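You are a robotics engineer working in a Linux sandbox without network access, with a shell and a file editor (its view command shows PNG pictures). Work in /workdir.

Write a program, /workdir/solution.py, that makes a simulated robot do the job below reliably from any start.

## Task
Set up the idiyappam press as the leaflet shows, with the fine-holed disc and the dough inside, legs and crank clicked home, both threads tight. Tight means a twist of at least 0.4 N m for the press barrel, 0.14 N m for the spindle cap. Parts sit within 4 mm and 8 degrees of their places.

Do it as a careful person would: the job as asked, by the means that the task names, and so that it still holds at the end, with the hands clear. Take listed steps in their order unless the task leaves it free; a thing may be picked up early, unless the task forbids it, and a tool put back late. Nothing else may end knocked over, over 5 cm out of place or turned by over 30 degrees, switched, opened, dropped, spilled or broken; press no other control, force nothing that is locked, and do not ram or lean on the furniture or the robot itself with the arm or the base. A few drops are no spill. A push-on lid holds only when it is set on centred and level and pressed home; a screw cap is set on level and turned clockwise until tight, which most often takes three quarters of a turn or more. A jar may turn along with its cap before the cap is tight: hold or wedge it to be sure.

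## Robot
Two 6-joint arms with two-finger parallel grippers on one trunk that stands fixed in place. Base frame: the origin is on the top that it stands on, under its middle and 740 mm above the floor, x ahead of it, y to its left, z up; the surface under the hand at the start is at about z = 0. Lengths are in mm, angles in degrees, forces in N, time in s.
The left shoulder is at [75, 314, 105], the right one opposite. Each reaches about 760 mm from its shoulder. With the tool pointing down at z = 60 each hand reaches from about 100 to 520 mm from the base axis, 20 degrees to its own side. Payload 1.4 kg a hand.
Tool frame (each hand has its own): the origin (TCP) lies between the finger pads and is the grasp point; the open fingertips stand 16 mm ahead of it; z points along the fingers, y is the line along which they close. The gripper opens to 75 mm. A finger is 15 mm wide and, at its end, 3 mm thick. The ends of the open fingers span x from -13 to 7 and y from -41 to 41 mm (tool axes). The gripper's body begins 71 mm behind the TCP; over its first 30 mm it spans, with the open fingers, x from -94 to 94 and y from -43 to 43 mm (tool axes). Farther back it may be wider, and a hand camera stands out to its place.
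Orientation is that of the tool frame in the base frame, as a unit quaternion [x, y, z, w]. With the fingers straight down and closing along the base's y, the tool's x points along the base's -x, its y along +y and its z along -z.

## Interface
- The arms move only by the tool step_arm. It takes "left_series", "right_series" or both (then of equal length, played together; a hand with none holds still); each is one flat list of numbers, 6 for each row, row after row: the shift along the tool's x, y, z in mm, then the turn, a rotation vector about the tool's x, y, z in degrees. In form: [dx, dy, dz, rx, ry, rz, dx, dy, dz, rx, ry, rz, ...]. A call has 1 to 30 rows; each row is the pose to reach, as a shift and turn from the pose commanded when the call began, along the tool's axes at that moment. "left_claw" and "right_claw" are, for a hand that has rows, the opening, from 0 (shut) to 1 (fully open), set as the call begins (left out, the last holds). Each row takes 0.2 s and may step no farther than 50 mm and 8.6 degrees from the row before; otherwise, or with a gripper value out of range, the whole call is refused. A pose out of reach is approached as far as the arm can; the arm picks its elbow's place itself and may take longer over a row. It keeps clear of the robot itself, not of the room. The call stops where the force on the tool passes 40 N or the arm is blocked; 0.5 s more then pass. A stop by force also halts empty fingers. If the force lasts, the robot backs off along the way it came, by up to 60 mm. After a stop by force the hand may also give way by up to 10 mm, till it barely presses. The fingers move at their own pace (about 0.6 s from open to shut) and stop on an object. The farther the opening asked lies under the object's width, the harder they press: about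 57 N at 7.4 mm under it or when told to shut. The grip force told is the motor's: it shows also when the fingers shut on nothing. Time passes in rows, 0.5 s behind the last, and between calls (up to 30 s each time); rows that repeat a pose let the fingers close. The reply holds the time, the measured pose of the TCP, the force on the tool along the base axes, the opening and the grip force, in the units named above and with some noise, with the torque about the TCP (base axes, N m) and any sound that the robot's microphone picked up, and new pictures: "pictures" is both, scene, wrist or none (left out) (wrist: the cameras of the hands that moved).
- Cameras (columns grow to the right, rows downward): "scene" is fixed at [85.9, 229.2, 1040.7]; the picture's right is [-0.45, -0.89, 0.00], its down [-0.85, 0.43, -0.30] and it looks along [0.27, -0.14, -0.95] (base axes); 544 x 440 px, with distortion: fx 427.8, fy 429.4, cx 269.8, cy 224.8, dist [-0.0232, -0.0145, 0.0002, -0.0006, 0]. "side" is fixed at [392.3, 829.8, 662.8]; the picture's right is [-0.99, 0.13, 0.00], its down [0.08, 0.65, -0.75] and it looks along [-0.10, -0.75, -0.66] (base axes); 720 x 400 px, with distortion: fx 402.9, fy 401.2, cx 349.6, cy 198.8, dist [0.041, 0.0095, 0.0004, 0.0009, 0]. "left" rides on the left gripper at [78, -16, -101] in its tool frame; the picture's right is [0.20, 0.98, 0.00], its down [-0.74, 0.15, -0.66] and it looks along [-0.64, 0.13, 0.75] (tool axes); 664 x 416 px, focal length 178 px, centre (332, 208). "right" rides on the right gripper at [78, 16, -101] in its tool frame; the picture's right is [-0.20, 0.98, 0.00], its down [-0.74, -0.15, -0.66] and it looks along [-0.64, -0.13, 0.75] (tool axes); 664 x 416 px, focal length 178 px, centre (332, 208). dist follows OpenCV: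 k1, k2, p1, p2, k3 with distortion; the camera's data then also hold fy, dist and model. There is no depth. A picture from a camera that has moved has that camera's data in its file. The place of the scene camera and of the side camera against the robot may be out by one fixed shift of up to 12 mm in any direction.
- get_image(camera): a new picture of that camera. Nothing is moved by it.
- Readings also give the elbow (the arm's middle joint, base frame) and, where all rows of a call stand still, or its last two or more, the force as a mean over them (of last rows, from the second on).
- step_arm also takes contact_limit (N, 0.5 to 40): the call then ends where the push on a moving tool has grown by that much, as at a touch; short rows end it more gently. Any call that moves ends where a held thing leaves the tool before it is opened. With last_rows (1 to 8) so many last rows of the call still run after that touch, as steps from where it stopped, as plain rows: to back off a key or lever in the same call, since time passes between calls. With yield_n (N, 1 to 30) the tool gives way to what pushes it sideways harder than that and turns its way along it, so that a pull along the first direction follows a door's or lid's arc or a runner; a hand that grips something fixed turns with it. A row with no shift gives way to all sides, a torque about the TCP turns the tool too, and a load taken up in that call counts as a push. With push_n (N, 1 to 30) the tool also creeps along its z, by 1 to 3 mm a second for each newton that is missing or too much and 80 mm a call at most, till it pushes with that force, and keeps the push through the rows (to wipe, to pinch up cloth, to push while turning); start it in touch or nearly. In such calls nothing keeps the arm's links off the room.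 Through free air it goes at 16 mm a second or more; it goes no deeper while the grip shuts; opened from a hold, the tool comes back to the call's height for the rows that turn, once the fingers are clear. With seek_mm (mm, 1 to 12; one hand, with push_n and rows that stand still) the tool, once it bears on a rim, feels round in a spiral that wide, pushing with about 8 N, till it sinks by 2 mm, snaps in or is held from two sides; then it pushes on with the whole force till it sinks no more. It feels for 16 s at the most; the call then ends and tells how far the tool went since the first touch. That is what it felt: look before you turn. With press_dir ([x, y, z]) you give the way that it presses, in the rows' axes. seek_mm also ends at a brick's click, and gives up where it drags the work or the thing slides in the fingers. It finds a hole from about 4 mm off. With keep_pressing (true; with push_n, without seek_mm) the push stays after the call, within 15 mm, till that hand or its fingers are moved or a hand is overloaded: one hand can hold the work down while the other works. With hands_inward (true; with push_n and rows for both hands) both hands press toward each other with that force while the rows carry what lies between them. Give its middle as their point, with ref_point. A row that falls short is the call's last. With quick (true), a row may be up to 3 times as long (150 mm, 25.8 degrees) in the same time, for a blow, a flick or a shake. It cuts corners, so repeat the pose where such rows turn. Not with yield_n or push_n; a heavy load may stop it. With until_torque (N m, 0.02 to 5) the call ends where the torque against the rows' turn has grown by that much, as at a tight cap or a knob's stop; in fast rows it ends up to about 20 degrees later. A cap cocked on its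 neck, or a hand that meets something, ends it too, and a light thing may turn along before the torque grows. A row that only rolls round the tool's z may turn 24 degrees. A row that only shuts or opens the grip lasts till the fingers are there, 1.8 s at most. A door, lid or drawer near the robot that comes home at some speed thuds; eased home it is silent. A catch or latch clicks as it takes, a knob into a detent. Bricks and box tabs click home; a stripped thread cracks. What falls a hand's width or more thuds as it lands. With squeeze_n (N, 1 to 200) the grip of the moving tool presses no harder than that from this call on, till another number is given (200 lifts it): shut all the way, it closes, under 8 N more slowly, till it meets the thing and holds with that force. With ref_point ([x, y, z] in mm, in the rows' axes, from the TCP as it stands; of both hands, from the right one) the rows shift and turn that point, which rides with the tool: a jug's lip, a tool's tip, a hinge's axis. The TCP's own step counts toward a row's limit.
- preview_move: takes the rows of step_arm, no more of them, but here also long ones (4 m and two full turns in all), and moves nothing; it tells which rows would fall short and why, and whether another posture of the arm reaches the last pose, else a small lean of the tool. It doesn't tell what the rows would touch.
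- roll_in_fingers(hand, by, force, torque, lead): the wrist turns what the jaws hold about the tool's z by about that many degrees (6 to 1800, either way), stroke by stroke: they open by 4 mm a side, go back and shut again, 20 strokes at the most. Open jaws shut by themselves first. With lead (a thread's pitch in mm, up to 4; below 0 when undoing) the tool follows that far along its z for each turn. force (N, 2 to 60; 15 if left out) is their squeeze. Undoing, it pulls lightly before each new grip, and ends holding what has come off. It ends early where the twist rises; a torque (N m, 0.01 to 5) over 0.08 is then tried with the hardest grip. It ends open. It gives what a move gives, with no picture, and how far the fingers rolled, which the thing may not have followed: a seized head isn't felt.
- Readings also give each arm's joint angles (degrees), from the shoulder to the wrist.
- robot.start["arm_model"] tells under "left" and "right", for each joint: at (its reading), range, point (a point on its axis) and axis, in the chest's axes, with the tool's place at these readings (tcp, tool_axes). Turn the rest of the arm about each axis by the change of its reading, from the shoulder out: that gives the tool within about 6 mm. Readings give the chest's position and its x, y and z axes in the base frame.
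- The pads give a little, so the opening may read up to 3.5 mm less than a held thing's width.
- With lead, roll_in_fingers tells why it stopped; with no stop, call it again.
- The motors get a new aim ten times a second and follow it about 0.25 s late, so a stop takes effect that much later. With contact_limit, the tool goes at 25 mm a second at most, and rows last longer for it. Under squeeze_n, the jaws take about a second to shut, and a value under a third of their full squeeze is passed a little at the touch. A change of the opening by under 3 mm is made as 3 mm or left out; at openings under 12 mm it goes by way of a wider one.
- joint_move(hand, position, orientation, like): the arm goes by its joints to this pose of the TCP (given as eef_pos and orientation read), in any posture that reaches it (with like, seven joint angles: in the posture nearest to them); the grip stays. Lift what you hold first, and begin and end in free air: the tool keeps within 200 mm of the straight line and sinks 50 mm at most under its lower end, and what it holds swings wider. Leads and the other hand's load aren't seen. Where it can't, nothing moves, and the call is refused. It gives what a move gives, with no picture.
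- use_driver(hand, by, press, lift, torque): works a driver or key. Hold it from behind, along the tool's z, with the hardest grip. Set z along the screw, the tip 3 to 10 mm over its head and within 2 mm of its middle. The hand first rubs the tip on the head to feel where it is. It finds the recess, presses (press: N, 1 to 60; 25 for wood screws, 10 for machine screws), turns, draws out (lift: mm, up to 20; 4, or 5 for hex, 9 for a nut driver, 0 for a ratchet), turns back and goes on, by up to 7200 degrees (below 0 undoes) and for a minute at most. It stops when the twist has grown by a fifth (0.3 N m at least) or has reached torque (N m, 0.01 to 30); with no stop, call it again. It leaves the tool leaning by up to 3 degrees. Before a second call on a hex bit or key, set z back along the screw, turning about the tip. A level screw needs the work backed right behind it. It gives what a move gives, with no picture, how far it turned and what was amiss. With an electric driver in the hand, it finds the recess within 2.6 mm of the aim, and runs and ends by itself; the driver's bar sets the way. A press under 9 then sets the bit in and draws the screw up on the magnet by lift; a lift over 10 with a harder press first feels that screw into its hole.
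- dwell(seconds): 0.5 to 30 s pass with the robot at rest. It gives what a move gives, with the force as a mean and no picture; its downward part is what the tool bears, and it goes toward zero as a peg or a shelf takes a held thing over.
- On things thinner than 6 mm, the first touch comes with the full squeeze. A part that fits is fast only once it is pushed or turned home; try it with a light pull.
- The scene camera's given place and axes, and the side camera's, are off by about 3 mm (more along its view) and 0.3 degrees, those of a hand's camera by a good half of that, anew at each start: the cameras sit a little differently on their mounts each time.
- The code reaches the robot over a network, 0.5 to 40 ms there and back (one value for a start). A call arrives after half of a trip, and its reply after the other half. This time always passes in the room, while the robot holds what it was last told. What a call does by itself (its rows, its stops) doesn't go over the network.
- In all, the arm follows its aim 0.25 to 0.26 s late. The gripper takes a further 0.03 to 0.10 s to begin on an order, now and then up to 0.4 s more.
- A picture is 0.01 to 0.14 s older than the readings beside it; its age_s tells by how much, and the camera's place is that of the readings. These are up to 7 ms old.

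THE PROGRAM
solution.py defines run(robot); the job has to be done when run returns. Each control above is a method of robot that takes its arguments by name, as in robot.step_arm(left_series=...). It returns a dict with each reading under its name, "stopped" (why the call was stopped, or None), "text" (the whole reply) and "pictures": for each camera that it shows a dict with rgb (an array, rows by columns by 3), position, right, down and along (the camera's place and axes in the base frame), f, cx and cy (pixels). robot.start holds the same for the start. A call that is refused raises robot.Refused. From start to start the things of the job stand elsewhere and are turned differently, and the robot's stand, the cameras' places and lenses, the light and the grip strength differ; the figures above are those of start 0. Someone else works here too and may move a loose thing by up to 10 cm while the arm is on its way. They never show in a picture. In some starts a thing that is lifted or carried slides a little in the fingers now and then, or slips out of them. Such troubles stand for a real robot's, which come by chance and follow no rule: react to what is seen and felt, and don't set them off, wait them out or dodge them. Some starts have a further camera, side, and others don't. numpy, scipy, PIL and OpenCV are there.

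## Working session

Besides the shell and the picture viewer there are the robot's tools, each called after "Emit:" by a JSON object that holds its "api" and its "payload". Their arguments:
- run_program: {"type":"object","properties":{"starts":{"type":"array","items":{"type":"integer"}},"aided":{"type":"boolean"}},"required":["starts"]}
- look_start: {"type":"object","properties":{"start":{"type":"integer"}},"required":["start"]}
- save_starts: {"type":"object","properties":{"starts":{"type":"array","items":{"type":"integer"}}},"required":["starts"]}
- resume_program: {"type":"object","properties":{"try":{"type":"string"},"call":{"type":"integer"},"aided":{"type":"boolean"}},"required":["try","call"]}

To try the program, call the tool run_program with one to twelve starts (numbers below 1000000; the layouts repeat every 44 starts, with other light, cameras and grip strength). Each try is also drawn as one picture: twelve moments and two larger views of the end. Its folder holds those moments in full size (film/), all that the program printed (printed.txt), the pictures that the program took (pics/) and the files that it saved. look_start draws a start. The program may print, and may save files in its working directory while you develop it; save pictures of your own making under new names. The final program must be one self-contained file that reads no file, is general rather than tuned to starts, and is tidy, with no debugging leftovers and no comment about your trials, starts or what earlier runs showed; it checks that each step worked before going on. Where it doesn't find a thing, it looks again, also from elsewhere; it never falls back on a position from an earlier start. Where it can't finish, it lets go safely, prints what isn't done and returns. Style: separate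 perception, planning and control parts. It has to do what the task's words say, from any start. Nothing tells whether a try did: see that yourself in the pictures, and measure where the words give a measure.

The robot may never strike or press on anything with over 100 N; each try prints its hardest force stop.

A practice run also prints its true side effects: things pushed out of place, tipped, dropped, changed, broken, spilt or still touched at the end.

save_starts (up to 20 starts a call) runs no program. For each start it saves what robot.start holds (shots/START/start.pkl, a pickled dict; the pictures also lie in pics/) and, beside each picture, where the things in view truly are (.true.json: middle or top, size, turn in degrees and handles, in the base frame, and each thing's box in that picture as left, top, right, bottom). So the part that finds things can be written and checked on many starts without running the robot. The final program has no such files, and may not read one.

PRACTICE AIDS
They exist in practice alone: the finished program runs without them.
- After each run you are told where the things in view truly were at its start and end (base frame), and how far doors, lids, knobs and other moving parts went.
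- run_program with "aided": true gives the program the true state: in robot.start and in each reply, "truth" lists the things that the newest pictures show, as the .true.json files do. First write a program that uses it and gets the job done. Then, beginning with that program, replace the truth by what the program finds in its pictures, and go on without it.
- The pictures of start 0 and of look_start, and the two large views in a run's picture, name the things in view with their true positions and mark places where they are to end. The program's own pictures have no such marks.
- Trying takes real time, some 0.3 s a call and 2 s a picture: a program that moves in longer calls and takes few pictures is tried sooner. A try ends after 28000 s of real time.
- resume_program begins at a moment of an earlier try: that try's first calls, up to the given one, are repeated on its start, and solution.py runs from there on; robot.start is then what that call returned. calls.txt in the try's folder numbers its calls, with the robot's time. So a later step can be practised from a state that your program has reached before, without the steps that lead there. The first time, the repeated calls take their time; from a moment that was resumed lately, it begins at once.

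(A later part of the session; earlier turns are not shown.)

View /workdir/runs/026_start56/film.png

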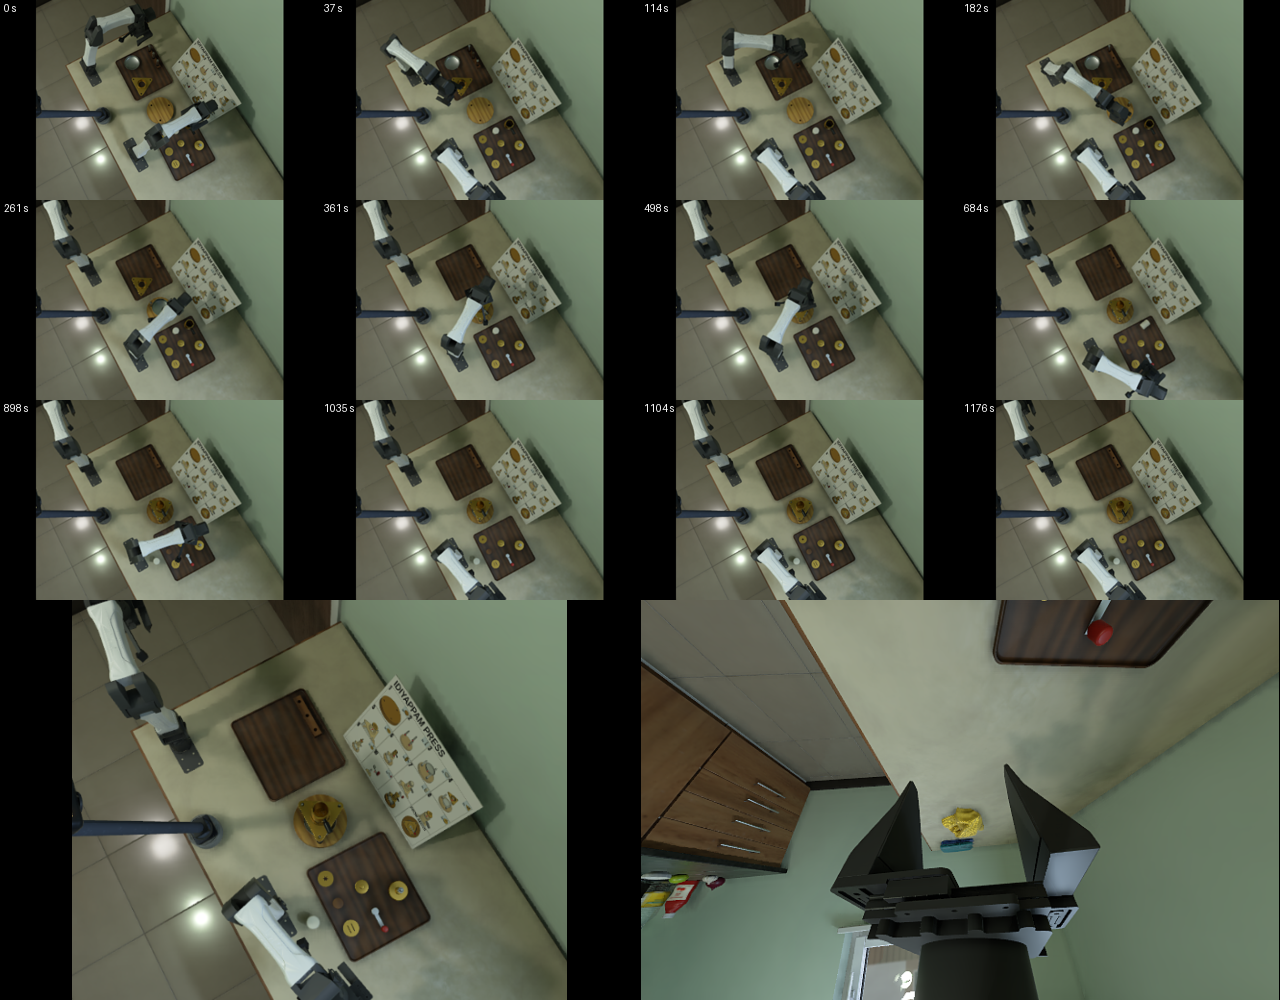

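```bash
cd /workdir; ls; wc -l src/*; cat src/s00_head* src/s10_geom* src/s20_models*
```

```text
dev
pics
runs
shots
solution.py
src
start0
tmp
tools
   15 src/s00_head.py
  150 src/s10_geom.py
  306 src/s20_models.py
  328 src/s30_vision.py
  119 src/s40_search.py
  246 src/s50_bench.py
  272 src/s60_plan.py
  231 src/s70_control.py
  320 src/s80_job.py
 1987 total
"""Sets up an idiyappam press with a two-armed robot, following the leaflet.

Lengths are in mm, angles in degrees, forces in N; poses are 4x4 matrices in the base frame.
The file is laid out as geometry, models of the things, perception, planning, control, the job.
"""
import collections
import contextlib
import functools
import itertools
from dataclasses import dataclass, field, replace

import cv2
import numpy as np
from scipy.spatial import ConvexHull
from scipy.spatial.transform import Rotation
# ======================================================================================
# Geometry and kinematics
# ======================================================================================

UP = np.array([0.0, 0.0, 1.0])


def rot(vector):
    """Rotation matrix of a rotation vector given in degrees."""
    return cv2.Rodrigues(np.radians(np.asarray(vector, float)))[0]


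def rotvec(matrix):
    return Rotation.from_matrix(matrix[:3, :3]).as_rotvec(degrees=True)


def pose(place=(0, 0, 0), turn=None):
    matrix = np.eye(4)
    matrix[:3, 3] = place
    if turn is not None:
        matrix[:3, :3] = turn
    return matrix


def upright(place, yaw=0.0):
    return pose(place, rot([0, 0, yaw]))


def inverse(matrix):
    return pose(-matrix[:3, :3].T @ matrix[:3, 3], matrix[:3, :3].T)


def apply(matrix, points):
    return np.asarray(points, float) @ matrix[:3, :3].T + matrix[:3, 3]


def shifted(matrix, shift):
    return pose(shift) @ matrix


def turn_about(pivot, vector):
    """The motion that turns space about a point."""
    turn = rot(vector)
    return pose(pivot - turn @ pivot, turn)


def yaw_of(matrix):
    return np.degrees(np.arctan2(matrix[1, 0] - matrix[0, 1], matrix[0, 0] + matrix[1, 1]))


def lean_of(matrix):
    return np.degrees(np.arccos(np.clip(matrix[2, 2], -1, 1)))


def bearing(vector):
    return np.degrees(np.arctan2(vector[1], vector[0]))


def polar(radius, angle, z=0.0):
    return np.array([radius * np.cos(np.radians(angle)), radius * np.sin(np.radians(angle)), z])


def wrap(angle, period=360.0):
    return (angle + period / 2) % period - period / 2


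def norm(vector):
    return np.linalg.norm(vector, axis=-1)


def tool_turn(heading, tilt):
    """Fingers closing level, leaning from straight down toward the heading by the tilt."""
    return rot([0, 0, heading]) @ rot([0, 180 - tilt, 0])


def heading_of(tool):
    return bearing(tool[:3, 1]) - 90


def tilt_of(tool):
    return bearing((-tool[2, 2], -tool[2, 0]))


class Kinematics:
    """One arm: base yaw, three parallel pitch joints, wrist yaw and wrist roll."""

    SHOULDER, UPPER_ARM, FOREARM, WRIST = (20, 0, 0), (0, 0, 264), (245, 0, 60), (74, 0, 0)
    TCP = np.array([44.0, 0.0, 166.3])
    FLANGE = rot([0, 90, 0])
    LOW = np.array([-148.0, -88, -66, -88, -88, -118])
    HIGH = np.array([148.0, 118, 85, 88, 88, 118])
    MASSES = (1.4, 1.0, 0.45, 0.35, 0.7)

    def __init__(self, base):
        self.base = np.asarray(base, float)

    def chain(self, q):
        """Points on the joints' axes, the axes, and the tool's pose."""
        points, axes = [self.base], [UP]
        turn, place = rot([0, 0, q[0]]), self.base
        for link, angle in zip((self.SHOULDER, self.UPPER_ARM, self.FOREARM), q[1:4]):
            place = place + turn @ link
            points.append(place)
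            axes.append(turn[:, 1])
            turn = turn @ rot([0, angle, 0])
        place = place + turn @ self.WRIST
        points += [place, place]
        axes.append(-turn[:, 2])
        turn = turn @ rot([0, 0, -q[4]])
        axes.append(turn[:, 0])
        turn = turn @ rot([q[5], 0, 0]) @ self.FLANGE
        return np.array(points), np.array(axes), pose(place + turn @ self.TCP, turn)

    def tool(self, q):
        return self.chain(q)[2]

    def jacobian(self, q, point):
        """Shift (mm) of a point on the tool and turn (degrees) for a degree of each joint."""
        points, axes, _ = self.chain(q)
        return np.vstack([np.radians(np.cross(axes, point - points).T), axes.T])

    def joints(self, tool):
        """Joint angles for a pose; beyond reach the elbow comes out straight, past its limit."""
        wrist = apply(tool, -self.TCP) - self.base
        yaw = bearing(wrist)
        hand = rot([0, 0, -yaw]) @ tool[:3, :3] @ self.FLANGE.T
        pitch = np.arctan2(-hand[2, 0], hand[0, 0])
        out = np.hypot(*wrist[:2]) - self.SHOULDER[0] - self.WRIST[0] * np.cos(pitch)
        up = wrist[2] + self.WRIST[0] * np.sin(pitch)
        upper, fore, span = self.UPPER_ARM[2], norm(self.FOREARM), np.hypot(out, up)
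        bend = np.arccos(np.clip((upper ** 2 + span ** 2 - fore ** 2) / (2 * upper * span), -1, 1))
        shoulder = np.pi / 2 - np.arctan2(up, out) - bend
        forearm = (np.arctan2(self.FOREARM[2], self.FOREARM[0])
                   - np.arctan2(up - upper * np.cos(shoulder), out - upper * np.sin(shoulder)))
        return np.r_[yaw, np.degrees([shoulder, forearm - shoulder, pitch - forearm,
                                      -np.arcsin(np.clip(hand[1, 0], -1, 1)),
                                      np.arctan2(-hand[1, 2], hand[1, 1])])]

    def margin(self, q):
        """Degrees to the nearest joint limit."""
        return min((q - self.LOW).min(), (self.HIGH - q).min())

    def gravity(self, q, load=0.0):
        """Torques (N m) that the arm's weight, and a load (kg) at the TCP, put on the joints."""
        points, axes, tool = self.chain(q)
        centres = [*(points[1:4] + points[2:5]) / 2, points[4], apply(tool, (-35, 0, -85))]
        weights = [*zip(range(1, 6), self.MASSES, centres), (5, load, tool[:3, 3])]
        lever = np.cross(UP, axes)
        return np.array([sum(-9.81e-3 * mass * (centre - points[j]) @ lever[j]
                             for link, mass, centre in weights if link >= j) for j in range(6)])
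# ======================================================================================
# Models of the things: convex solids in each thing's own frame, z up from its foot
# ======================================================================================

LEG_CIRCLE = 62.0
LEG_SPOTS = [polar(LEG_CIRCLE, angle) for angle in (90, 210, 330)]


class Hull:
    """A convex solid that hides what lies behind it and stands in the way."""

    def __init__(self, corners, grown=0.0):
        self.corners = np.asarray(corners, float)
        self.planes = np.unique(ConvexHull(self.corners).equations.round(3), axis=0)
        self.planes[:, 3] -= grown
        self.centre = (self.corners.min(0) + self.corners.max(0)) / 2
        self.radius = norm(self.corners - self.centre).max() + max(grown, 0.0)

    def hides(self, eye, points):
        rays = points - eye
        along = ((self.centre - eye) @ rays.T / (rays ** 2).sum(1)).clip(0, 1)
        hidden = norm(eye + along[:, None] * rays - self.centre) < self.radius
        if hidden.any():
            slope = rays[hidden] @ self.planes[:, :3].T
            slope[slope == 0] = 1e-9
            cut = -(self.planes[:, :3] @ eye + self.planes[:, 3]) / slope
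            enter = np.where(slope < 0, cut, 0).max(1)
            hidden[hidden] = enter < np.where(slope > 0, cut, 1).min(1).clip(max=1)
        return hidden

    def distance(self, points):
        """How far the points lie outside at the least; below zero inside."""
        return (points @ self.planes[:, :3].T + self.planes[:, 3]).max(-1)


class Cup(Hull):
    """A round solid with a bore, into which one can look from above."""

    def __init__(self, corners, grown, bore):
        super().__init__(corners, grown)
        self.bore, self.top = bore, self.corners[:, 2].max()

    def hides(self, eye, points):
        share = (eye[2] - self.top) / np.maximum(eye[2] - points[:, 2:], 1e-6)
        through = ((norm((eye + share * (points - eye))[:, :2]) < self.bore - 0.5)
                   & (norm(points[:, :2]) < self.bore) & (eye[2] > self.top))
        return super().hides(eye, points) & ~through


class Prism:
    """A convex polygon (or a single point) rounded by a radius and drawn up from z0 to z1."""

    def __init__(self, radius, z0, z1, colour=None, corners=((0, 0),), foot_radius=None,
                 frame=np.eye(4), edges="top foot sides", bore=None):
        self.radius, self.z0, self.z1, self.colour = radius, z0, z1, colour
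        self.foot_radius = foot_radius or radius
        self.frame, self.edges = frame, edges
        self.corners = np.array([(x, y, 0.0) for x, y, *_ in corners])
        core, normal = self.outline(max(radius / 4, 1.0), straights=False)
        rims = apply(frame, np.vstack(self.rims(core, normal)))
        self.hull = Cup(rims, -0.4, bore) if bore else Hull(rims, -0.4)
        self.skin = self.skin_points(6.0, bore)

    def outline(self, step, straights=True):
        """Core points and outward normals round the outline, counterclockwise."""
        count, core, angles = len(self.corners), [], []
        for i, corner in enumerate(self.corners):
            ahead = self.corners[(i + 1) % count] - corner
            first = bearing(corner - self.corners[i - 1]) - 90
            sweep = (bearing(ahead) - 90 - first) % 360 or 360
            steps = max(int(np.radians(sweep) * self.radius / step), int(sweep / 24), 2)
            core += [corner] * steps
            angles += list(first + sweep * np.arange(steps) / steps)
            steps = int(np.ceil(norm(ahead) / step)) if straights else int(count > 1)
            core += [corner + ahead * k / steps for k in range(steps)]
            angles += [first + sweep] * steps
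        angles = np.radians(angles)
        return np.array(core), np.c_[np.cos(angles), np.sin(angles), 0 * angles]

    def rims(self, core, normal):
        return (core + normal * self.foot_radius + UP * self.z0,
                core + normal * self.radius + UP * self.z1)

    def skin_points(self, step, bore):
        """Points over the sides and the top."""
        foot, top = self.rims(*self.outline(step))
        middle = top.mean(0)
        rings = [foot + (top - foot) * share
                 for share in np.linspace(0, 1, 2 + int((self.z1 - self.z0) / step))]
        shares = [bore / self.radius] if bore else np.arange(0, 1, 2 * step / norm(top - middle).max())
        rings += [middle + (top[::2] - middle) * share for share in shares]
        return apply(self.frame, np.vstack(rings))

    def contour(self, eye, step):
        """Points and tangents of the outline as seen from an eye."""
        eye = apply(inverse(self.frame), eye)
        core, normal = self.outline(step)
        foot, top = self.rims(core, normal)
        flare = (self.radius - self.foot_radius) / (self.z1 - self.z0)
        facing = ((eye - top) * (normal - flare * UP)).sum(1)
        tangent = np.cross(UP, normal)
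        points, tangents = [np.zeros((0, 3))], [np.zeros((0, 3))]
        for name, rim, face_seen in (("top", top, eye[2] > self.z1), ("foot", foot, eye[2] < self.z0)):
            if name in self.edges:
                keep = (facing > 0) != face_seen
                if name == "top" and "crease" in self.edges:
                    keep |= facing > 0
                points.append(rim[keep])
                tangents.append(tangent[keep])
        if "sides" in self.edges:
            count = int((self.z1 - self.z0) / step)
            for i in np.flatnonzero((facing > 0) != (np.roll(facing, 1) > 0)):
                share = facing[i] / (facing[i] - facing[i - 1])
                between = normal[i] + share * (normal[i - 1] - normal[i])
                low, high = self.rims(core[i], between / norm(between))
                points.append(low + np.outer((np.arange(count) + 0.5) / max(count, 1), high - low))
                tangents.append(np.tile((high - low) / norm(high - low), (count, 1)))
        return apply(self.frame, np.vstack(points)), np.vstack(tangents) @ self.frame[:3, :3].T

    def surface(self, count):
        """Points spread through the solid, which show its colour from any side."""
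        core, normal = self.outline(max(self.radius / 3, 1.0))
        pick = np.linspace(0, len(core), count, endpoint=False).astype(int)
        spread = (np.arange(count) * 0.618) % 1
        rise = 0.15 + 0.8 * ((np.arange(count) * 0.382 + 0.3) % 1)
        middle = self.corners.mean(0)
        rim = core[pick] + normal[pick] * self.radius
        points = middle + (rim - middle) * (0.5 + 0.35 * spread[:, None])
        return apply(self.frame, points + np.outer(self.z0 + rise * (self.z1 - self.z0), UP))


@dataclass
class Shape:
    solids: list
    holes: list = field(default_factory=list)      # (x, y, z, radius) of circles seen from above
    period: float = 0.0                            # yaw after which it looks the same; 0 if round

    def contour(self, eye, step):
        """Points and tangents of the outline that an eye sees, and the feature each belongs to."""
        parts = [solid.contour(eye, step) for solid in self.solids]
        for x, y, z, radius in self.holes:
            if eye[2] > z + 0.1 * np.hypot(eye[0] - x, eye[1] - y):
                count = max(int(2 * np.pi * radius / step), 20)
                angles = np.arange(count) * 2 * np.pi / count
                normal = np.c_[np.cos(angles), np.sin(angles), 0 * angles]
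                parts.append((normal * radius + (x, y, z), np.cross(UP, normal)))
        source = np.repeat(np.arange(len(parts)), [len(points) for points, _ in parts])
        points, tangents = (np.vstack(arrays) for arrays in zip(*parts))
        seen = ~np.any([solid.hull.hides(eye, points) for solid in self.solids], axis=0)
        return points[seen], tangents[seen], source[seen]

    def core(self):
        """The part of the shape that is round about the axis of its first round solid."""
        round_ones = [s for s in self.solids if len(s.corners) == 1 and s.frame[2, 2] == 1]
        axis = round_ones[0].corners[0]
        return Shape([solid for solid in round_ones if norm(solid.corners[0] - axis) < 1],
                     [hole for hole in self.holes if norm(hole[:2] - axis[:2]) < 1]), axis


def box_corners(half_x, half_y):
    return [(half_x, half_y), (-half_x, half_y), (-half_x, -half_y), (half_x, -half_y)]


SHAPES = {
    "tray": Shape([Prism(14.8, 1.8, 10.7, "dark", box_corners(135, 120))], period=180),
    "board": Shape([Prism(81.8, 0.8, 20, "yellow")],
                   [(x, y, 20, 5.2) for x, y, _ in LEG_SPOTS], period=120),
    "leg": Shape([Prism(5, 0, 13.4, edges=""), Prism(9.1, 13.4, 23.5, "black", edges="sides foot"),
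                  Prism(6.95, 23.5, 82.7, edges="sides top crease"),
                  Prism(2.4, 82.7, 93.8, foot_radius=4.8, edges="top")]),
    "dish": Shape([Prism(49.3, 0, 18.8, "pale", foot_radius=44.5, edges="top crease", bore=48.5)],
                  [(0, 0, 18.9, 47.5)]),
    "bracket": Shape([Prism(12, 0, 4.5, "yellow", LEG_SPOTS, edges="top crease"),
                      Prism(29, 4.5, 21, "yellow", edges="top crease sides", bore=26)],
                     [(x, y, 4.5, 4.8) for x, y, _ in LEG_SPOTS] + [(0, 0, 21, 26)], period=120),
    "disc": Shape([Prism(23.85, 0, 4, "yellow", edges="top crease")]),
    "barrel": Shape([Prism(24, 0, 78.7, "yellow", edges="top sides", bore=20.7),
                     Prism(7.3, 32, 65.5, "dark", frame=pose((0, 0, 52), rot([0, 90, 0])),
                           edges="top sides")], [(0, 0, 79.2, 20.7)], period=360),
    "dough": Shape([Prism(19.1, 3.5, 51, "pale")]),
    "squeezed dough": Shape([Prism(15.5, 3.5, 51, "pale", [(3.6, 0), (-3.6, 0)])]),
    "piston": Shape([Prism(20, 0, 8.5, "yellow", edges="top crease"),
                     Prism(6.3, 8.5, 23.2, "yellow", edges="top sides")]),
    "cap": Shape([Prism(29, 0, 14, "yellow", edges="top crease"),
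                  Prism(10.6, 16, 24, "yellow", edges="foot sides"), Prism(5, 24, 54, edges="sides"),
                  Prism(8, 54, 57.5, edges="top foot"), Prism(4.2, 57.5, 69, edges="top sides")]),
    "crank": Shape([Prism(9.15, 12, 36, "red", [(56, 0)], edges="top sides"),
                    Prism(10.5, 0, 16, "pale", edges="top crease sides"),
                    Prism(5.5, 0, 3, None, [(10, 0), (56, 0)], edges="top")], period=360),
}


@dataclass(eq=False)
class Thing:
    kind: str
    pose: np.ndarray

    @property
    def shape(self):
        return SHAPES[self.kind]

    @property
    def place(self):
        return self.pose[:3, 3].copy()

    @property
    def fallen(self):
        return lean_of(self.pose) > 45

    def hulls(self):
        if self.kind == "tray":
            return []
        return [(solid.hull, self.pose) for solid in self.shape.solids]

    def skin(self):
        if self.kind == "tray":
            solid = self.shape.solids[0]
            core, normal = solid.outline(6.0)
            return apply(self.pose, core + normal * (solid.radius - 3) + solid.z1 * UP)
        return apply(self.pose, np.vstack([solid.skin for solid in self.shape.solids]))

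    def overlaps(self, other):
        """Whether the two would take up the same room."""
        return any((hull.distance(apply(inverse(frame), b.skin())) < 1).mean() > 0.15
                   for a, b in ((self, other), (other, self)) for hull, frame in a.hulls())


@dataclass(frozen=True)
class Handling:
    """How a part is gripped, and the heights of its foot over the table as it goes in."""

    height: float              # of the tool's tip over the foot
    width: float               # between the shut fingers
    opening: float             # of the fingers as they come
    parting: float             # of the fingers as they leave
    mass: float                # kg
    entry: float               # where it first meets the press
    let_go: float              # where the fingers part
    home: float                # where it ends
    push: float = 0.0          # the most that it is pushed with
    squeeze: float = 200.0
    offset: float = 0.0        # of the grip from the axis
    flare: float = 0.0         # of the wall that is gripped


HANDLING = {
    "leg": Handling(68, 13, 40, 36, 0.10, 20, 7, 7, push=22),
    "dish": Handling(14, 2.0, 25, 14, 0.06, 101, 20, 20, push=3, offset=48, flare=9),
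    "bracket": Handling(16, 57.3, 75, 75, 0.40, 101, 90, 90, push=8),
    "disc": Handling(6.5, 45.6, 62, 58, 0.05, 111, 113, 95),
    "barrel": Handling(72, 47, 68, 68, 0.30, 111, 105, 99, push=8),
    "dough": Handling(46, 31.5, 55, 48, 0.07, 179, 145, 99, squeeze=4),
    "piston": Handling(19, 12, 30, 20, 0.13, 179, 164, 153, push=6),
    "cap": Handling(11.5, 57.3, 75, 75, 0.20, 179, 175, 169, push=8),
    "crank": Handling(13, 20.5, 42, 40, 0.06, 239, 227, 227, push=27),
}
CLICKING = ("leg", "crank")
THREADS = {"barrel": dict(twist=0.46, push=18.0), "cap": dict(twist=0.25, push=8.0)}


@dataclass(frozen=True)
class Fall:
    """How a part lies when it has fallen over, and how it is gripped to be stood up."""

    lean: float                # of its axis from upright
    rights_itself: float       # the lean at which it may be let go
    heights: tuple             # of grips along its axis; the first serves to stand it up
    grip: dict                 # what else differs from its usual handling
    rolls: tuple = (0,)        # about its axis, at which it rests


FALLS = {
    "leg": Fall(92, 0, (68, 50, 34), dict(opening=30, parting=34)),
    "barrel": Fall(90, 6, (72, 32, 14), dict(opening=64), (75, -75)),
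    "dough": Fall(90, 10, (34, 20), dict(opening=52, parting=55)),
    "piston": Fall(133, 57, (4,), dict(width=39, opening=54, parting=62)),
    "cap": Fall(114, 30, (9,), dict(opening=72)),
    "crank": Fall(90, 12, (26,), dict(width=18, opening=34, offset=56), (90, -90)),
}


def resting(kind, yaw, lean, roll):
    """The pose of a leaning part that has its middle over the origin and rests at height zero."""
    turn = Rotation.from_euler("ZYZ", (yaw, lean, roll), degrees=True).as_matrix()
    corners = np.vstack([solid.hull.corners for solid in SHAPES[kind].solids]) @ turn.T
    return pose(-np.r_[(corners.min(0) + corners.max(0))[:2] / 2, corners[:, 2].min()], turn)


def finger_hull(side, grown):
    """A shut finger in the tool frame, on the +y or the -y side."""
    corners = [(7, 16.5, 3), (-8, 16.5, 3), (11, -57, 30), (-62, -35, 20), (-92, -57, 30)]
    return Hull([(x, side * y, z) for x, z, thick in corners for y in (0, thick)], grown)


FINGERS = {(side, grown): finger_hull(side, grown) for side in (1, -1) for grown in (0, 2)}
PALM = [Hull([(x, y, z) for x in (-94, 11) for y in (-48, 48) for z in (-57, -88)], grown=2.0),
        Hull([polar(31, a, z) - (44, 0, 0) for a in range(0, 360, 30) for z in (-88, -215)])]
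CAMERA_STALK = Hull([(x, y, z) for x, y, z in itertools.product((-20, 100), (-30, 30), (-84, -128))])
TIP = np.array([-1.0, 0.0, 10.0])          # the point of the tool that is set on a part's axis
TIP_DEPTH = 8.0                            # how far the fingers reach below it


def gripper_hulls(gap, grown=0):
    """The fingers and the palm in the tool frame."""
    return ([(FINGERS[side, grown], pose((0, side * gap / 2, 0))) for side in (1, -1)]
            + [(hull, np.eye(4)) for hull in PALM])
```

```bash
cd /workdir; cat src/s30_vision* src/s40_search*
```

```text
# ======================================================================================
# Perception: pictures, and the fitting of the models' outlines to them
# ======================================================================================

def camera_pose(picture):
    axes = np.array([picture["right"], picture["down"], picture["along"]], float).T
    return pose(picture["position"], Rotation.from_matrix(axes).as_matrix())


def sample(image, pixels, mode=cv2.INTER_LINEAR):
    """Image values at an array of pixel positions, zero outside the image."""
    flat = pixels.reshape(-1, 2).astype(np.float32)
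    padded = np.zeros((-(-len(flat) // 1024) * 1024, 2), np.float32)
    padded[:len(flat)] = flat
    values = cv2.remap(image, padded.reshape(-1, 1024, 2), None, mode)
    return values.reshape(len(padded), *image.shape[2:])[:len(flat)].reshape(
        pixels.shape[:-1] + image.shape[2:])


def tints(rgb):
    """Brightness, yellowness and redness, as logarithms."""
    red, green, blue = np.moveaxis(np.log(rgb + 4), -1, 0)
    return np.stack([(red + green) / 2, (red + green) / 2 - blue, red - green], -1)


def thinned(source, count):
    """A mask that keeps no more than so many evenly spread points of each feature."""
    sizes = np.unique(source, return_counts=True)[1]
    return np.concatenate([(np.arange(n) + 0.5) % (n / min(n, count)) < 1 for n in sizes] + [[]]) > 0


class Rig:
    """What is learnt about one camera and, for a hand's camera, about the arm that bears it."""

    SAG = np.array([0.0, 0.05, 0.02, 0.35, 0.3, 0.0])          # degrees for each N m
    PLAY = np.array([0.14, 0.03, 0.01, 0.02, 0.08, 0.06])      # degrees that a link trails its motor
    ARM_SPREAD = (1, 1, 1, 3, 2.5, 2.5, 2, 2, 3, 0.2, 0.2, 0.2, 15, 8, 4, 0.6, 1.2, 0.01)
    FIXED_SPREAD = (1e-3,) * 6 + (8, 8, 8, 0.4, 0.4, 0.4) + (1e-3,) * 6

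    def __init__(self, mount, kinematics=None):
        self.mount, self.kinematics = mount, kinematics
        self.errors = np.zeros(18)     # joint zeros; shift and turn of the camera; of the arm's foot
        self.spread = np.array(self.ARM_SPREAD if kinematics else self.FIXED_SPREAD, float)
        self.table_tints = None

    def bend(self, q, drag=0.0, load=0.0):
        """How far the links lie from their motors, by weight and by play in the gears."""
        return self.SAG * self.kinematics.gravity(q, load) - self.PLAY * drag

    def foot(self):
        return shifted(turn_about(self.kinematics.base, self.errors[15:]), self.errors[12:15])

    def camera(self):
        return self.mount @ pose(self.errors[6:9], rot(self.errors[9:12]))

    def chain(self, q):
        """As the kinematics' chain, with the errors taken in."""
        points, axes, tool = self.kinematics.chain(q + self.errors[:6])
        foot = self.foot()
        return apply(foot, points), axes @ foot[:3, :3].T, foot @ tool

    def learn_table(self, views, points):
        """Takes the brighter half of what shows at these points as the table's colour."""
        found = np.vstack([tints(sample(view.image, view.project(points))[view.visible(points)])
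                           for view in views])
        self.table_tints = np.median(found[found[:, 0] >= np.median(found[:, 0])], axis=0)


def twists_about(pivot, axes):
    """Twists (columns) of a mm along each axis, then of a degree about each axis."""
    return np.c_[np.r_[axes.T, np.zeros((3, 3))], np.radians(np.c_[np.cross(pivot, axes), axes].T)]


class View:
    """One picture with the pose of its camera and the parts of the hand that stood in its way."""

    DIRECTIONS = 8

    def __init__(self, picture, rig, joints=None, own_hulls=()):
        self.rig, self.joints, self.own_hulls = rig, joints, list(own_hulls)
        self.jitter = np.zeros(6)
        self.image = cv2.GaussianBlur(picture["rgb"].astype(np.float32), (0, 0), 0.6)
        self.size = np.array(self.image.shape[1::-1])
        self.focal = np.array([picture["f"], picture.get("fy", picture["f"])])
        self.centre = np.array([picture["cx"], picture["cy"]]) - 0.5
        self.dist = picture.get("dist")
        self.maps = {}
        self.update()

    def update(self):
        """Works out the camera's pose, and how it moves with each unknown of the rig."""
        self.twists = np.zeros((6, 18))
        self.tool = np.eye(4)
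        if self.joints is not None:
            points, axes, self.tool = self.rig.chain(self.joints + self.jitter)
            self.twists[:, :6] = np.radians(np.c_[np.cross(points, axes), axes].T)
            self.twists[:, 12:] = twists_about(points[0], np.eye(3))
        self.pose = self.tool @ self.rig.camera()
        self.eye = self.pose[:3, 3]
        self.twists[:, 6:12] = twists_about(self.eye, self.pose[:3, :3].T)

    def project(self, points):
        local = (points - self.eye) @ self.pose[:3, :3]
        flat = local[..., :2] / np.maximum(local[..., 2:], 1e-3)
        if self.dist is not None:
            k1, k2, p1, p2, k3 = self.dist
            x, y = np.moveaxis(flat.clip(-1.2, 1.2), -1, 0)
            r2 = x * x + y * y
            gain = 1 + r2 * (k1 + r2 * (k2 + r2 * k3))
            flat = np.stack([x * gain + 2 * p1 * x * y + p2 * (r2 + 2 * x * x),
                             y * gain + 2 * p2 * x * y + p1 * (r2 + 2 * y * y)], -1)
        return flat.clip(-50, 50) * self.focal + self.centre

    def inside(self, pixels, border=4):
        return ((pixels > border) & (pixels < self.size - 1 - border)).all(-1)

    def visible(self, points, things=()):
        """Which points lie in the picture and are hidden by neither the hand nor the things."""
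        seen = self.inside(self.project(points))
        hulls = [(hull, self.tool @ frame) for hull, frame in self.own_hulls]
        for hull, frame in hulls + [item for thing in things for item in thing.hulls()]:
            if seen.any():
                back = inverse(frame)
                seen[seen] = ~hull.hides(apply(back, self.eye), apply(back, points[seen]))
        return seen

    def outline(self, shape, frame):
        """The outline of a shape at a pose as this camera would see it, in the shape's frame."""
        eye = apply(inverse(frame), self.eye)
        return shape.contour(eye, max(2.0 * norm(eye) / self.focal[0], 1.2))

    def contour(self, thing, things, count=70):
        """Points and tangents of the outline of a thing that nothing hides, in its own frame."""
        points, tangents, source = self.outline(thing.shape, thing.pose)
        keep = np.flatnonzero(self.visible(apply(thing.pose, points), set(things) - {thing}))
        keep = keep[thinned(source[keep], count)]
        return points[keep], tangents[keep]

    def normals(self, points, tangents):
        pixels = self.project(points)
        along = self.project(points + 0.5 * tangents) - pixels
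        along /= np.maximum(norm(along), 1e-9)[..., None]
        return pixels, along[..., ::-1] * (1, -1)

    def nearest_edges(self, pixels, normals, reach):
        """Offset of the likeliest edge from each outline point, and how distinct it is."""
        steps = np.arange(-2 * np.ceil(reach) - 2, 2 * np.ceil(reach) + 3) / 2
        line = pixels[:, None] + steps[:, None] * normals[:, None]
        side = 0.8 * normals[:, None, ::-1] * (1, -1)
        colours = sum(sample(self.image, line + k * side, cv2.INTER_CUBIC) for k in (-1, 0, 1)) / 3
        slope = norm(colours[:, 2:] - colours[:, :-2])
        slope[~(self.inside(line[:, 2:], 1) & self.inside(line[:, :-2], 1))] = 0
        left, mid, right = slope[:, :-2], slope[:, 1:-1], slope[:, 2:]
        clear = self.distinctness(mid, colours[:, 2:-2])
        merit = (((mid > left) & (mid >= right)) * clear * np.sqrt(mid)
                 * np.exp(-2 * (steps[2:-2] / reach) ** 2))
        best = np.arange(len(pixels)), merit.argmax(1)
        bend = np.minimum(left[best] - 2 * mid[best] + right[best], -1e-6)
        offset = steps[2:-2][best[1]] + (0.25 * (left[best] - right[best]) / bend).clip(-0.5, 0.5)
        return offset, np.where(merit[best] > 0, clear[best], 0.0)

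    @staticmethod
    def distinctness(slope, colours):
        return slope ** 2 / (slope ** 2 + (0.035 * norm(colours) + 3.0) ** 2)

    def leverage(self, points, normals):
        """Pixels that each point moves along its normal for a twist of space (mm, radians)."""
        local = (points - self.eye) @ self.pose[:3, :3]
        scaled = normals * self.focal / local[:, 2:]
        pull = np.c_[scaled, -(scaled * local[:, :2]).sum(1) / local[:, 2]] @ self.pose[:3, :3].T
        return np.c_[pull, np.cross(points, pull)]

    def map(self, name):
        """A picture of bytes: the evidence of a colour, or where the hand leaves the sight open."""
        if name not in self.maps:
            values = self.open_sight() if name == "open" else self.evidence(name)
            self.maps[name] = (255 * values).astype(np.uint8)
        return self.maps[name]

    def open_sight(self):
        grid = np.mgrid[4:self.size[1]:8, 4:self.size[0]:8][::-1].reshape(2, -1).T
        rays = np.c_[(grid - self.centre) / self.focal, np.ones(len(grid))]
        points = apply(self.pose, 400 * rays)
        seen = self.visible(points) | ~self.inside(self.project(points))
        seen = seen.reshape(len(range(4, self.size[1], 8)), -1).astype(np.uint8)
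        return cv2.resize(seen, tuple(self.size), interpolation=cv2.INTER_NEAREST)

    def evidence(self, colour):
        bright, yellow, red = np.moveaxis(tints(self.image) - self.rig.table_tints, -1, 0)
        brass = (yellow + 0.4 * np.minimum(bright, 0) - 0.18) / 0.08
        margin = {"yellow": np.minimum(brass, (0.65 - red) / 0.1),
                  "pale": np.minimum((0.2 - yellow) / 0.06, (bright + 0.85) / 0.15),
                  "dark": np.minimum((-0.6 - bright) / 0.15, -brass),
                  "black": (-1.25 - bright) / 0.2, "red": (red - 0.6) / 0.1}[colour]
        return 0.5 + 0.5 * np.tanh(margin / 2)

    def edge_maps(self, slack):
        """For each direction, how distinct an edge lies within slack pixels."""
        if slack not in self.maps:
            across, down = (cv2.Sobel(self.image, -1, *order, scale=0.125) for order in ((1, 0), (0, 1)))
            xx, yy, xy = (across ** 2).sum(-1), (down ** 2).sum(-1), (across * down).sum(-1)
            slope, twice = np.sqrt(xx + yy), np.arctan2(2 * xy, xx - yy)
            ridge = slope >= 0.8 * cv2.dilate(slope, np.ones((3, 3)))
            clear = 255 * self.distinctness(slope, self.image) * ridge
            disc = cv2.getStructuringElement(cv2.MORPH_ELLIPSE, (2 * slack + 1,) * 2)
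            self.maps[slack] = np.array([
                cv2.dilate((clear * np.cos(twice - angle).clip(0) ** 2).astype(np.uint8), disc)
                for angle in np.arange(self.DIRECTIONS, dtype=np.float32) * 2 * np.pi / self.DIRECTIONS])
        return self.maps[slack]

    def look_up(self, maps, channels, points):
        """Values (0 to 1) of a stack of maps where points show, and whether they do."""
        pixels = self.project(points)
        u, v = np.moveaxis(pixels.round().astype(int).clip(0, self.size - 1), -1, 0)
        seen = self.inside(pixels) & (self.map("open")[v, u] > 0)
        return maps[channels, v, u] * seen / 255, seen


class Freedom:
    """How far a set of things may have moved together: spreads of shift and turn about a frame."""

    def __init__(self, things, spread, frame=None):
        self.things, self.spread = list(things), np.maximum(np.array(spread, float), 1e-3)
        self.frame = pose(self.things[0].place) if frame is None else frame
        self.value = np.zeros(6)

    def twists(self):
        return twists_about(self.frame[:3, 3], self.frame[:3, :3].T)

    def move(self, step):
        motion = self.frame @ pose(step[:3], rot(step[3:])) @ inverse(self.frame)
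        for thing in self.things:
            thing.pose = motion @ thing.pose
        self.frame = shifted(self.frame, self.frame[:3, :3] @ step[:3])
        self.value += step


def on_table(thing, shift, yaw):
    return Freedom([thing], (shift, shift, 0, 0, 0, yaw if thing.fallen or thing.shape.period else 0))


JITTER = np.array([0.10, 0.06, 0.06, 0.10, 0.10, 0.10])        # joint errors that no model explains


def fit(views, things, freedoms, reaches=(3, 2, 1.5), rigs=(), others=(), jitter=0.0):
    """Moves things and, if asked, the views and the rigs' errors till outlines lie on the edges.

    Reaches are the search ranges in pixels of the successive rounds; others only hide things.
    """
    loose = views if jitter else []
    spreads = ([free.spread for free in freedoms] + [JITTER * jitter] * len(loose)
               + [rig.spread for rig in rigs])
    bounds = np.cumsum([0] + [len(spread) for spread in spreads])
    slot = {owner: np.arange(bounds[i], bounds[i + 1])
            for i, owner in enumerate([*freedoms, *loose, *rigs])}
    prior = np.concatenate(spreads) ** -2.0
    for reach in reaches:
        pairs = [(view, thing, *view.contour(thing, [*things, *others]))
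                 for view in views for thing in things]
        for _ in range(3):
            value = np.concatenate([free.value for free in freedoms] + [view.jitter for view in loose]
                                   + [rig.errors for rig in rigs])
            matrix, gradient = np.diag(prior), -prior * value
            for view, thing, points, tangents in pairs:
                blocks = [(free, free.twists()) for free in freedoms if thing in free.things]
                blocks += [(view, -view.twists[:, :6])] * (view in loose)
                blocks += [(view.rig, -view.twists)] * (view.rig in rigs)
                if len(points) < 6 or not blocks:
                    continue
                points = apply(thing.pose, points)
                pixels, normals = view.normals(points, tangents @ thing.pose[:3, :3].T)
                offset, clear = view.nearest_edges(pixels, normals, reach)
                weight = clear / (1 + (offset / (0.35 * reach)) ** 2)
                weight *= min(1.0, 40 / len(points)) / (0.3 * reach) ** 2
                rows = view.leverage(points, normals) @ np.hstack([twists for _, twists in blocks])
                index = np.concatenate([slot[owner] for owner, _ in blocks])
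                matrix[np.ix_(index, index)] += rows.T @ (rows * weight[:, None])
                gradient[index] += rows.T @ (weight * offset)
            step = np.linalg.solve(matrix, gradient)
            for free in freedoms:
                free.move(step[slot[free]])
            for rig in rigs:
                rig.errors += step[slot[rig]]
            for view in loose:
                view.jitter += step[slot[view]]
            for view in views:
                view.update()


def best_fit(views, things, trial, options, enough=np.inf):
    """Runs a trial fit for each option, all from the same state; keeps the best, and gives its match."""
    def state():
        return [thing.pose for thing in things], [view.jitter.copy() for view in views]

    def restore(poses, jitters):
        for thing, old in zip(things, poses):
            thing.pose = old
        for view, jitter in zip(views, jitters):
            view.jitter[:] = jitter
            view.update()

    start = state()
    best = -1.0, start
    for option in options:
        restore(*start)
        best = max(best, (trial(option), state()), key=lambda entry: entry[0])
        if best[0] > enough:
            break
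    restore(*best[1])
    return best[0]


def match(views, thing, others=()):
    """How well the pictures bear a thing out, from 0 to 1: by its outline and by its colours."""
    edges, colours = [np.zeros(6)], []
    for view in views:
        points, tangents = view.contour(thing, others)
        if len(points) >= 8:
            pixels, normals = view.normals(apply(thing.pose, points), tangents @ thing.pose[:3, :3].T)
            offset, clear = view.nearest_edges(pixels, normals, 1.5)
            edges.append(clear * np.exp(-0.5 * (offset / 0.7) ** 2))
        for solid in thing.shape.solids:
            if solid.colour:
                points = apply(thing.pose, solid.surface(16))
                seen = view.visible(points, set(others) - {thing})
                colours.append(sample(view.map(solid.colour), view.project(points))[seen] / 255)
    colours = np.concatenate(colours)
    return float(np.concatenate(edges).mean() * (0.3 + 0.7 * (colours.sum() + 1) / (len(colours) + 2)))
# ======================================================================================
# Perception: searching the table for things
# ======================================================================================

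WORK_AREA = np.array([(140.0, -620.0), (560.0, 640.0)])


def grid(area, step):
    (x0, y0), (x1, y1) = area
    return np.mgrid[x0:x1:step, y0:y1:step, 0:1].reshape(3, -1).T


def around(place, radius):
    return np.array([place[:2] - radius, place[:2] + radius])


def likeness(views, shape, stance, places, slack):
    """A quick measure of how well a shape shows when shifted to each of some places near together."""
    turn, places = stance[:3, :3], places + stance[:3, 3]
    frame = pose(places.mean(0), turn)
    sums, counts = np.zeros((2, 2, len(places)))
    for view in views:
        if not view.inside(view.project(frame[:3, 3]), -60):
            continue
        points, tangents, source = view.outline(shape, frame)
        keep = thinned(source, 48 // len(set(source)))
        points, tangents = points[keep] @ turn.T, tangents[keep] @ turn.T
        normals = view.normals(points + frame[:3, 3], tangents)[1]
        directions = np.rint(bearing(normals.T) / 180 * View.DIRECTIONS).astype(int) % View.DIRECTIONS
        probes = [(0, view.edge_maps(slack), directions, points)]
        probes += [(1, view.map(solid.colour)[None], 0, solid.surface(8) @ turn.T)
                   for solid in shape.solids if solid.colour]
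        for cue, maps, channels, offsets in probes:
            values, seen = view.look_up(maps, channels, places[:, None] + offsets)
            sums[cue] += values.mean(1)
            counts[cue] += seen.mean(1)
    edges, colours = sums / (counts + 0.3)
    return edges * (0.3 + 0.7 * colours)


def scan(views, shape, stances, places, slack, count):
    """The poses at which a shape shows best, no two of them at the same spot."""
    cells = np.unique((places[:, :2] - places[0, :2]) // 110 @ (1, 100), return_inverse=True)[1]
    scores = np.zeros((len(stances), len(places)))
    for (i, stance), cell in itertools.product(enumerate(stances), range(cells.max() + 1)):
        scores[i, cells == cell] = likeness(views, shape, stance, places[cells == cell], slack)
    poses = []
    for _ in range(count):
        i, j = np.unravel_index(scores.argmax(), scores.shape)
        poses.append(shifted(stances[i], places[j]))
        scores[:, norm(places - places[j]) < 15] = 0
    return poses


def yaws(period, step):
    return [upright((0, 0, 0), yaw) for yaw in np.arange(0, period or 1, step)]


def vacant(places, things):
    """The places on which none of the things stands."""
    for (hull, frame), rise in itertools.product([item for thing in things for item in thing.hulls()], (6, 12)):
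        places = places[hull.distance(apply(inverse(frame), places + rise * UP)) > 3]
    return places


def standing(views, kind, places, others, count):
    """Things of a kind that may stand upright at some places, with how well each matches."""
    shape = SHAPES[kind]
    core, axis = shape.core()
    places = vacant(places, others) - axis
    found = []
    for spot in scan(views, core, yaws(0, 1), places, 1, count) if len(places) else []:
        poses = [turn_about(apply(spot, axis), rotvec(turn)) @ spot for turn in yaws(shape.period, 6)]
        best = max(poses, key=lambda p: likeness(views, shape, p, np.zeros((1, 3)), 1)[0])
        thing = Thing(kind, best)
        fit(views, [thing], [on_table(thing, 4, 6)], (3, 2), others=others)
        found.append((match(views, thing, others), thing))
    return found


def lying(views, kind, places, others, count):
    """Things of a kind that may have fallen over at some places, with how well each matches."""
    fall, places = FALLS[kind], vacant(places, others)
    stances = [resting(kind, yaw, fall.lean, roll) for yaw in range(0, 360, 12) for roll in fall.rolls]
    found = []
    for spot in scan(views, SHAPES[kind], stances, places, 2, count) if len(places) else []:
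        thing = Thing(kind, spot)
        fit(views, [thing], [on_table(thing, 6, 8)], (5, 3, 2), others=others)
        found.append((match(views, thing, others), thing))
    return found


def best_first(found):
    return sorted(found, key=lambda entry: -entry[0])


def find_trays(views):
    """The two trays, left one first."""
    places = grid(WORK_AREA + [(90, 110), (-90, -110)], 10.0)
    trays = []
    for _ in range(2):
        tray = Thing("tray", scan(views, SHAPES["tray"], yaws(180, 5), places, 3, 1)[0])
        fit(views, [tray], [on_table(tray, 10, 5)], (5, 3, 2))
        trays.append(tray)
        places = places[norm(places - tray.place) > 260]
    return sorted(trays, key=lambda tray: -tray.place[1])


def coarseness(views, disc, others):
    """How dark the darkest patch on a disc's face is: fine holes leave hardly any."""
    spots = np.mgrid[-26:26, -26:26, 4:5].reshape(3, -1).T
    face, points = norm(spots[:, :2]) < 20, apply(disc.pose, spots)
    depths = []
    for view in sorted(views, key=lambda view: norm(view.eye - disc.place) ** 2 / view.eye[2]):
        if len(depths) < 3 and view.visible(points[face], set(others) - {disc}).all():
            light = sample(view.image, view.project(points))[:, :2].mean(1)
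            light = cv2.GaussianBlur(light.reshape(52, 52), (0, 0), 1.0).ravel()[face]
            depths.append(1 - light.min() / np.median(light))
    return np.mean(depths) if depths else 1.0
```

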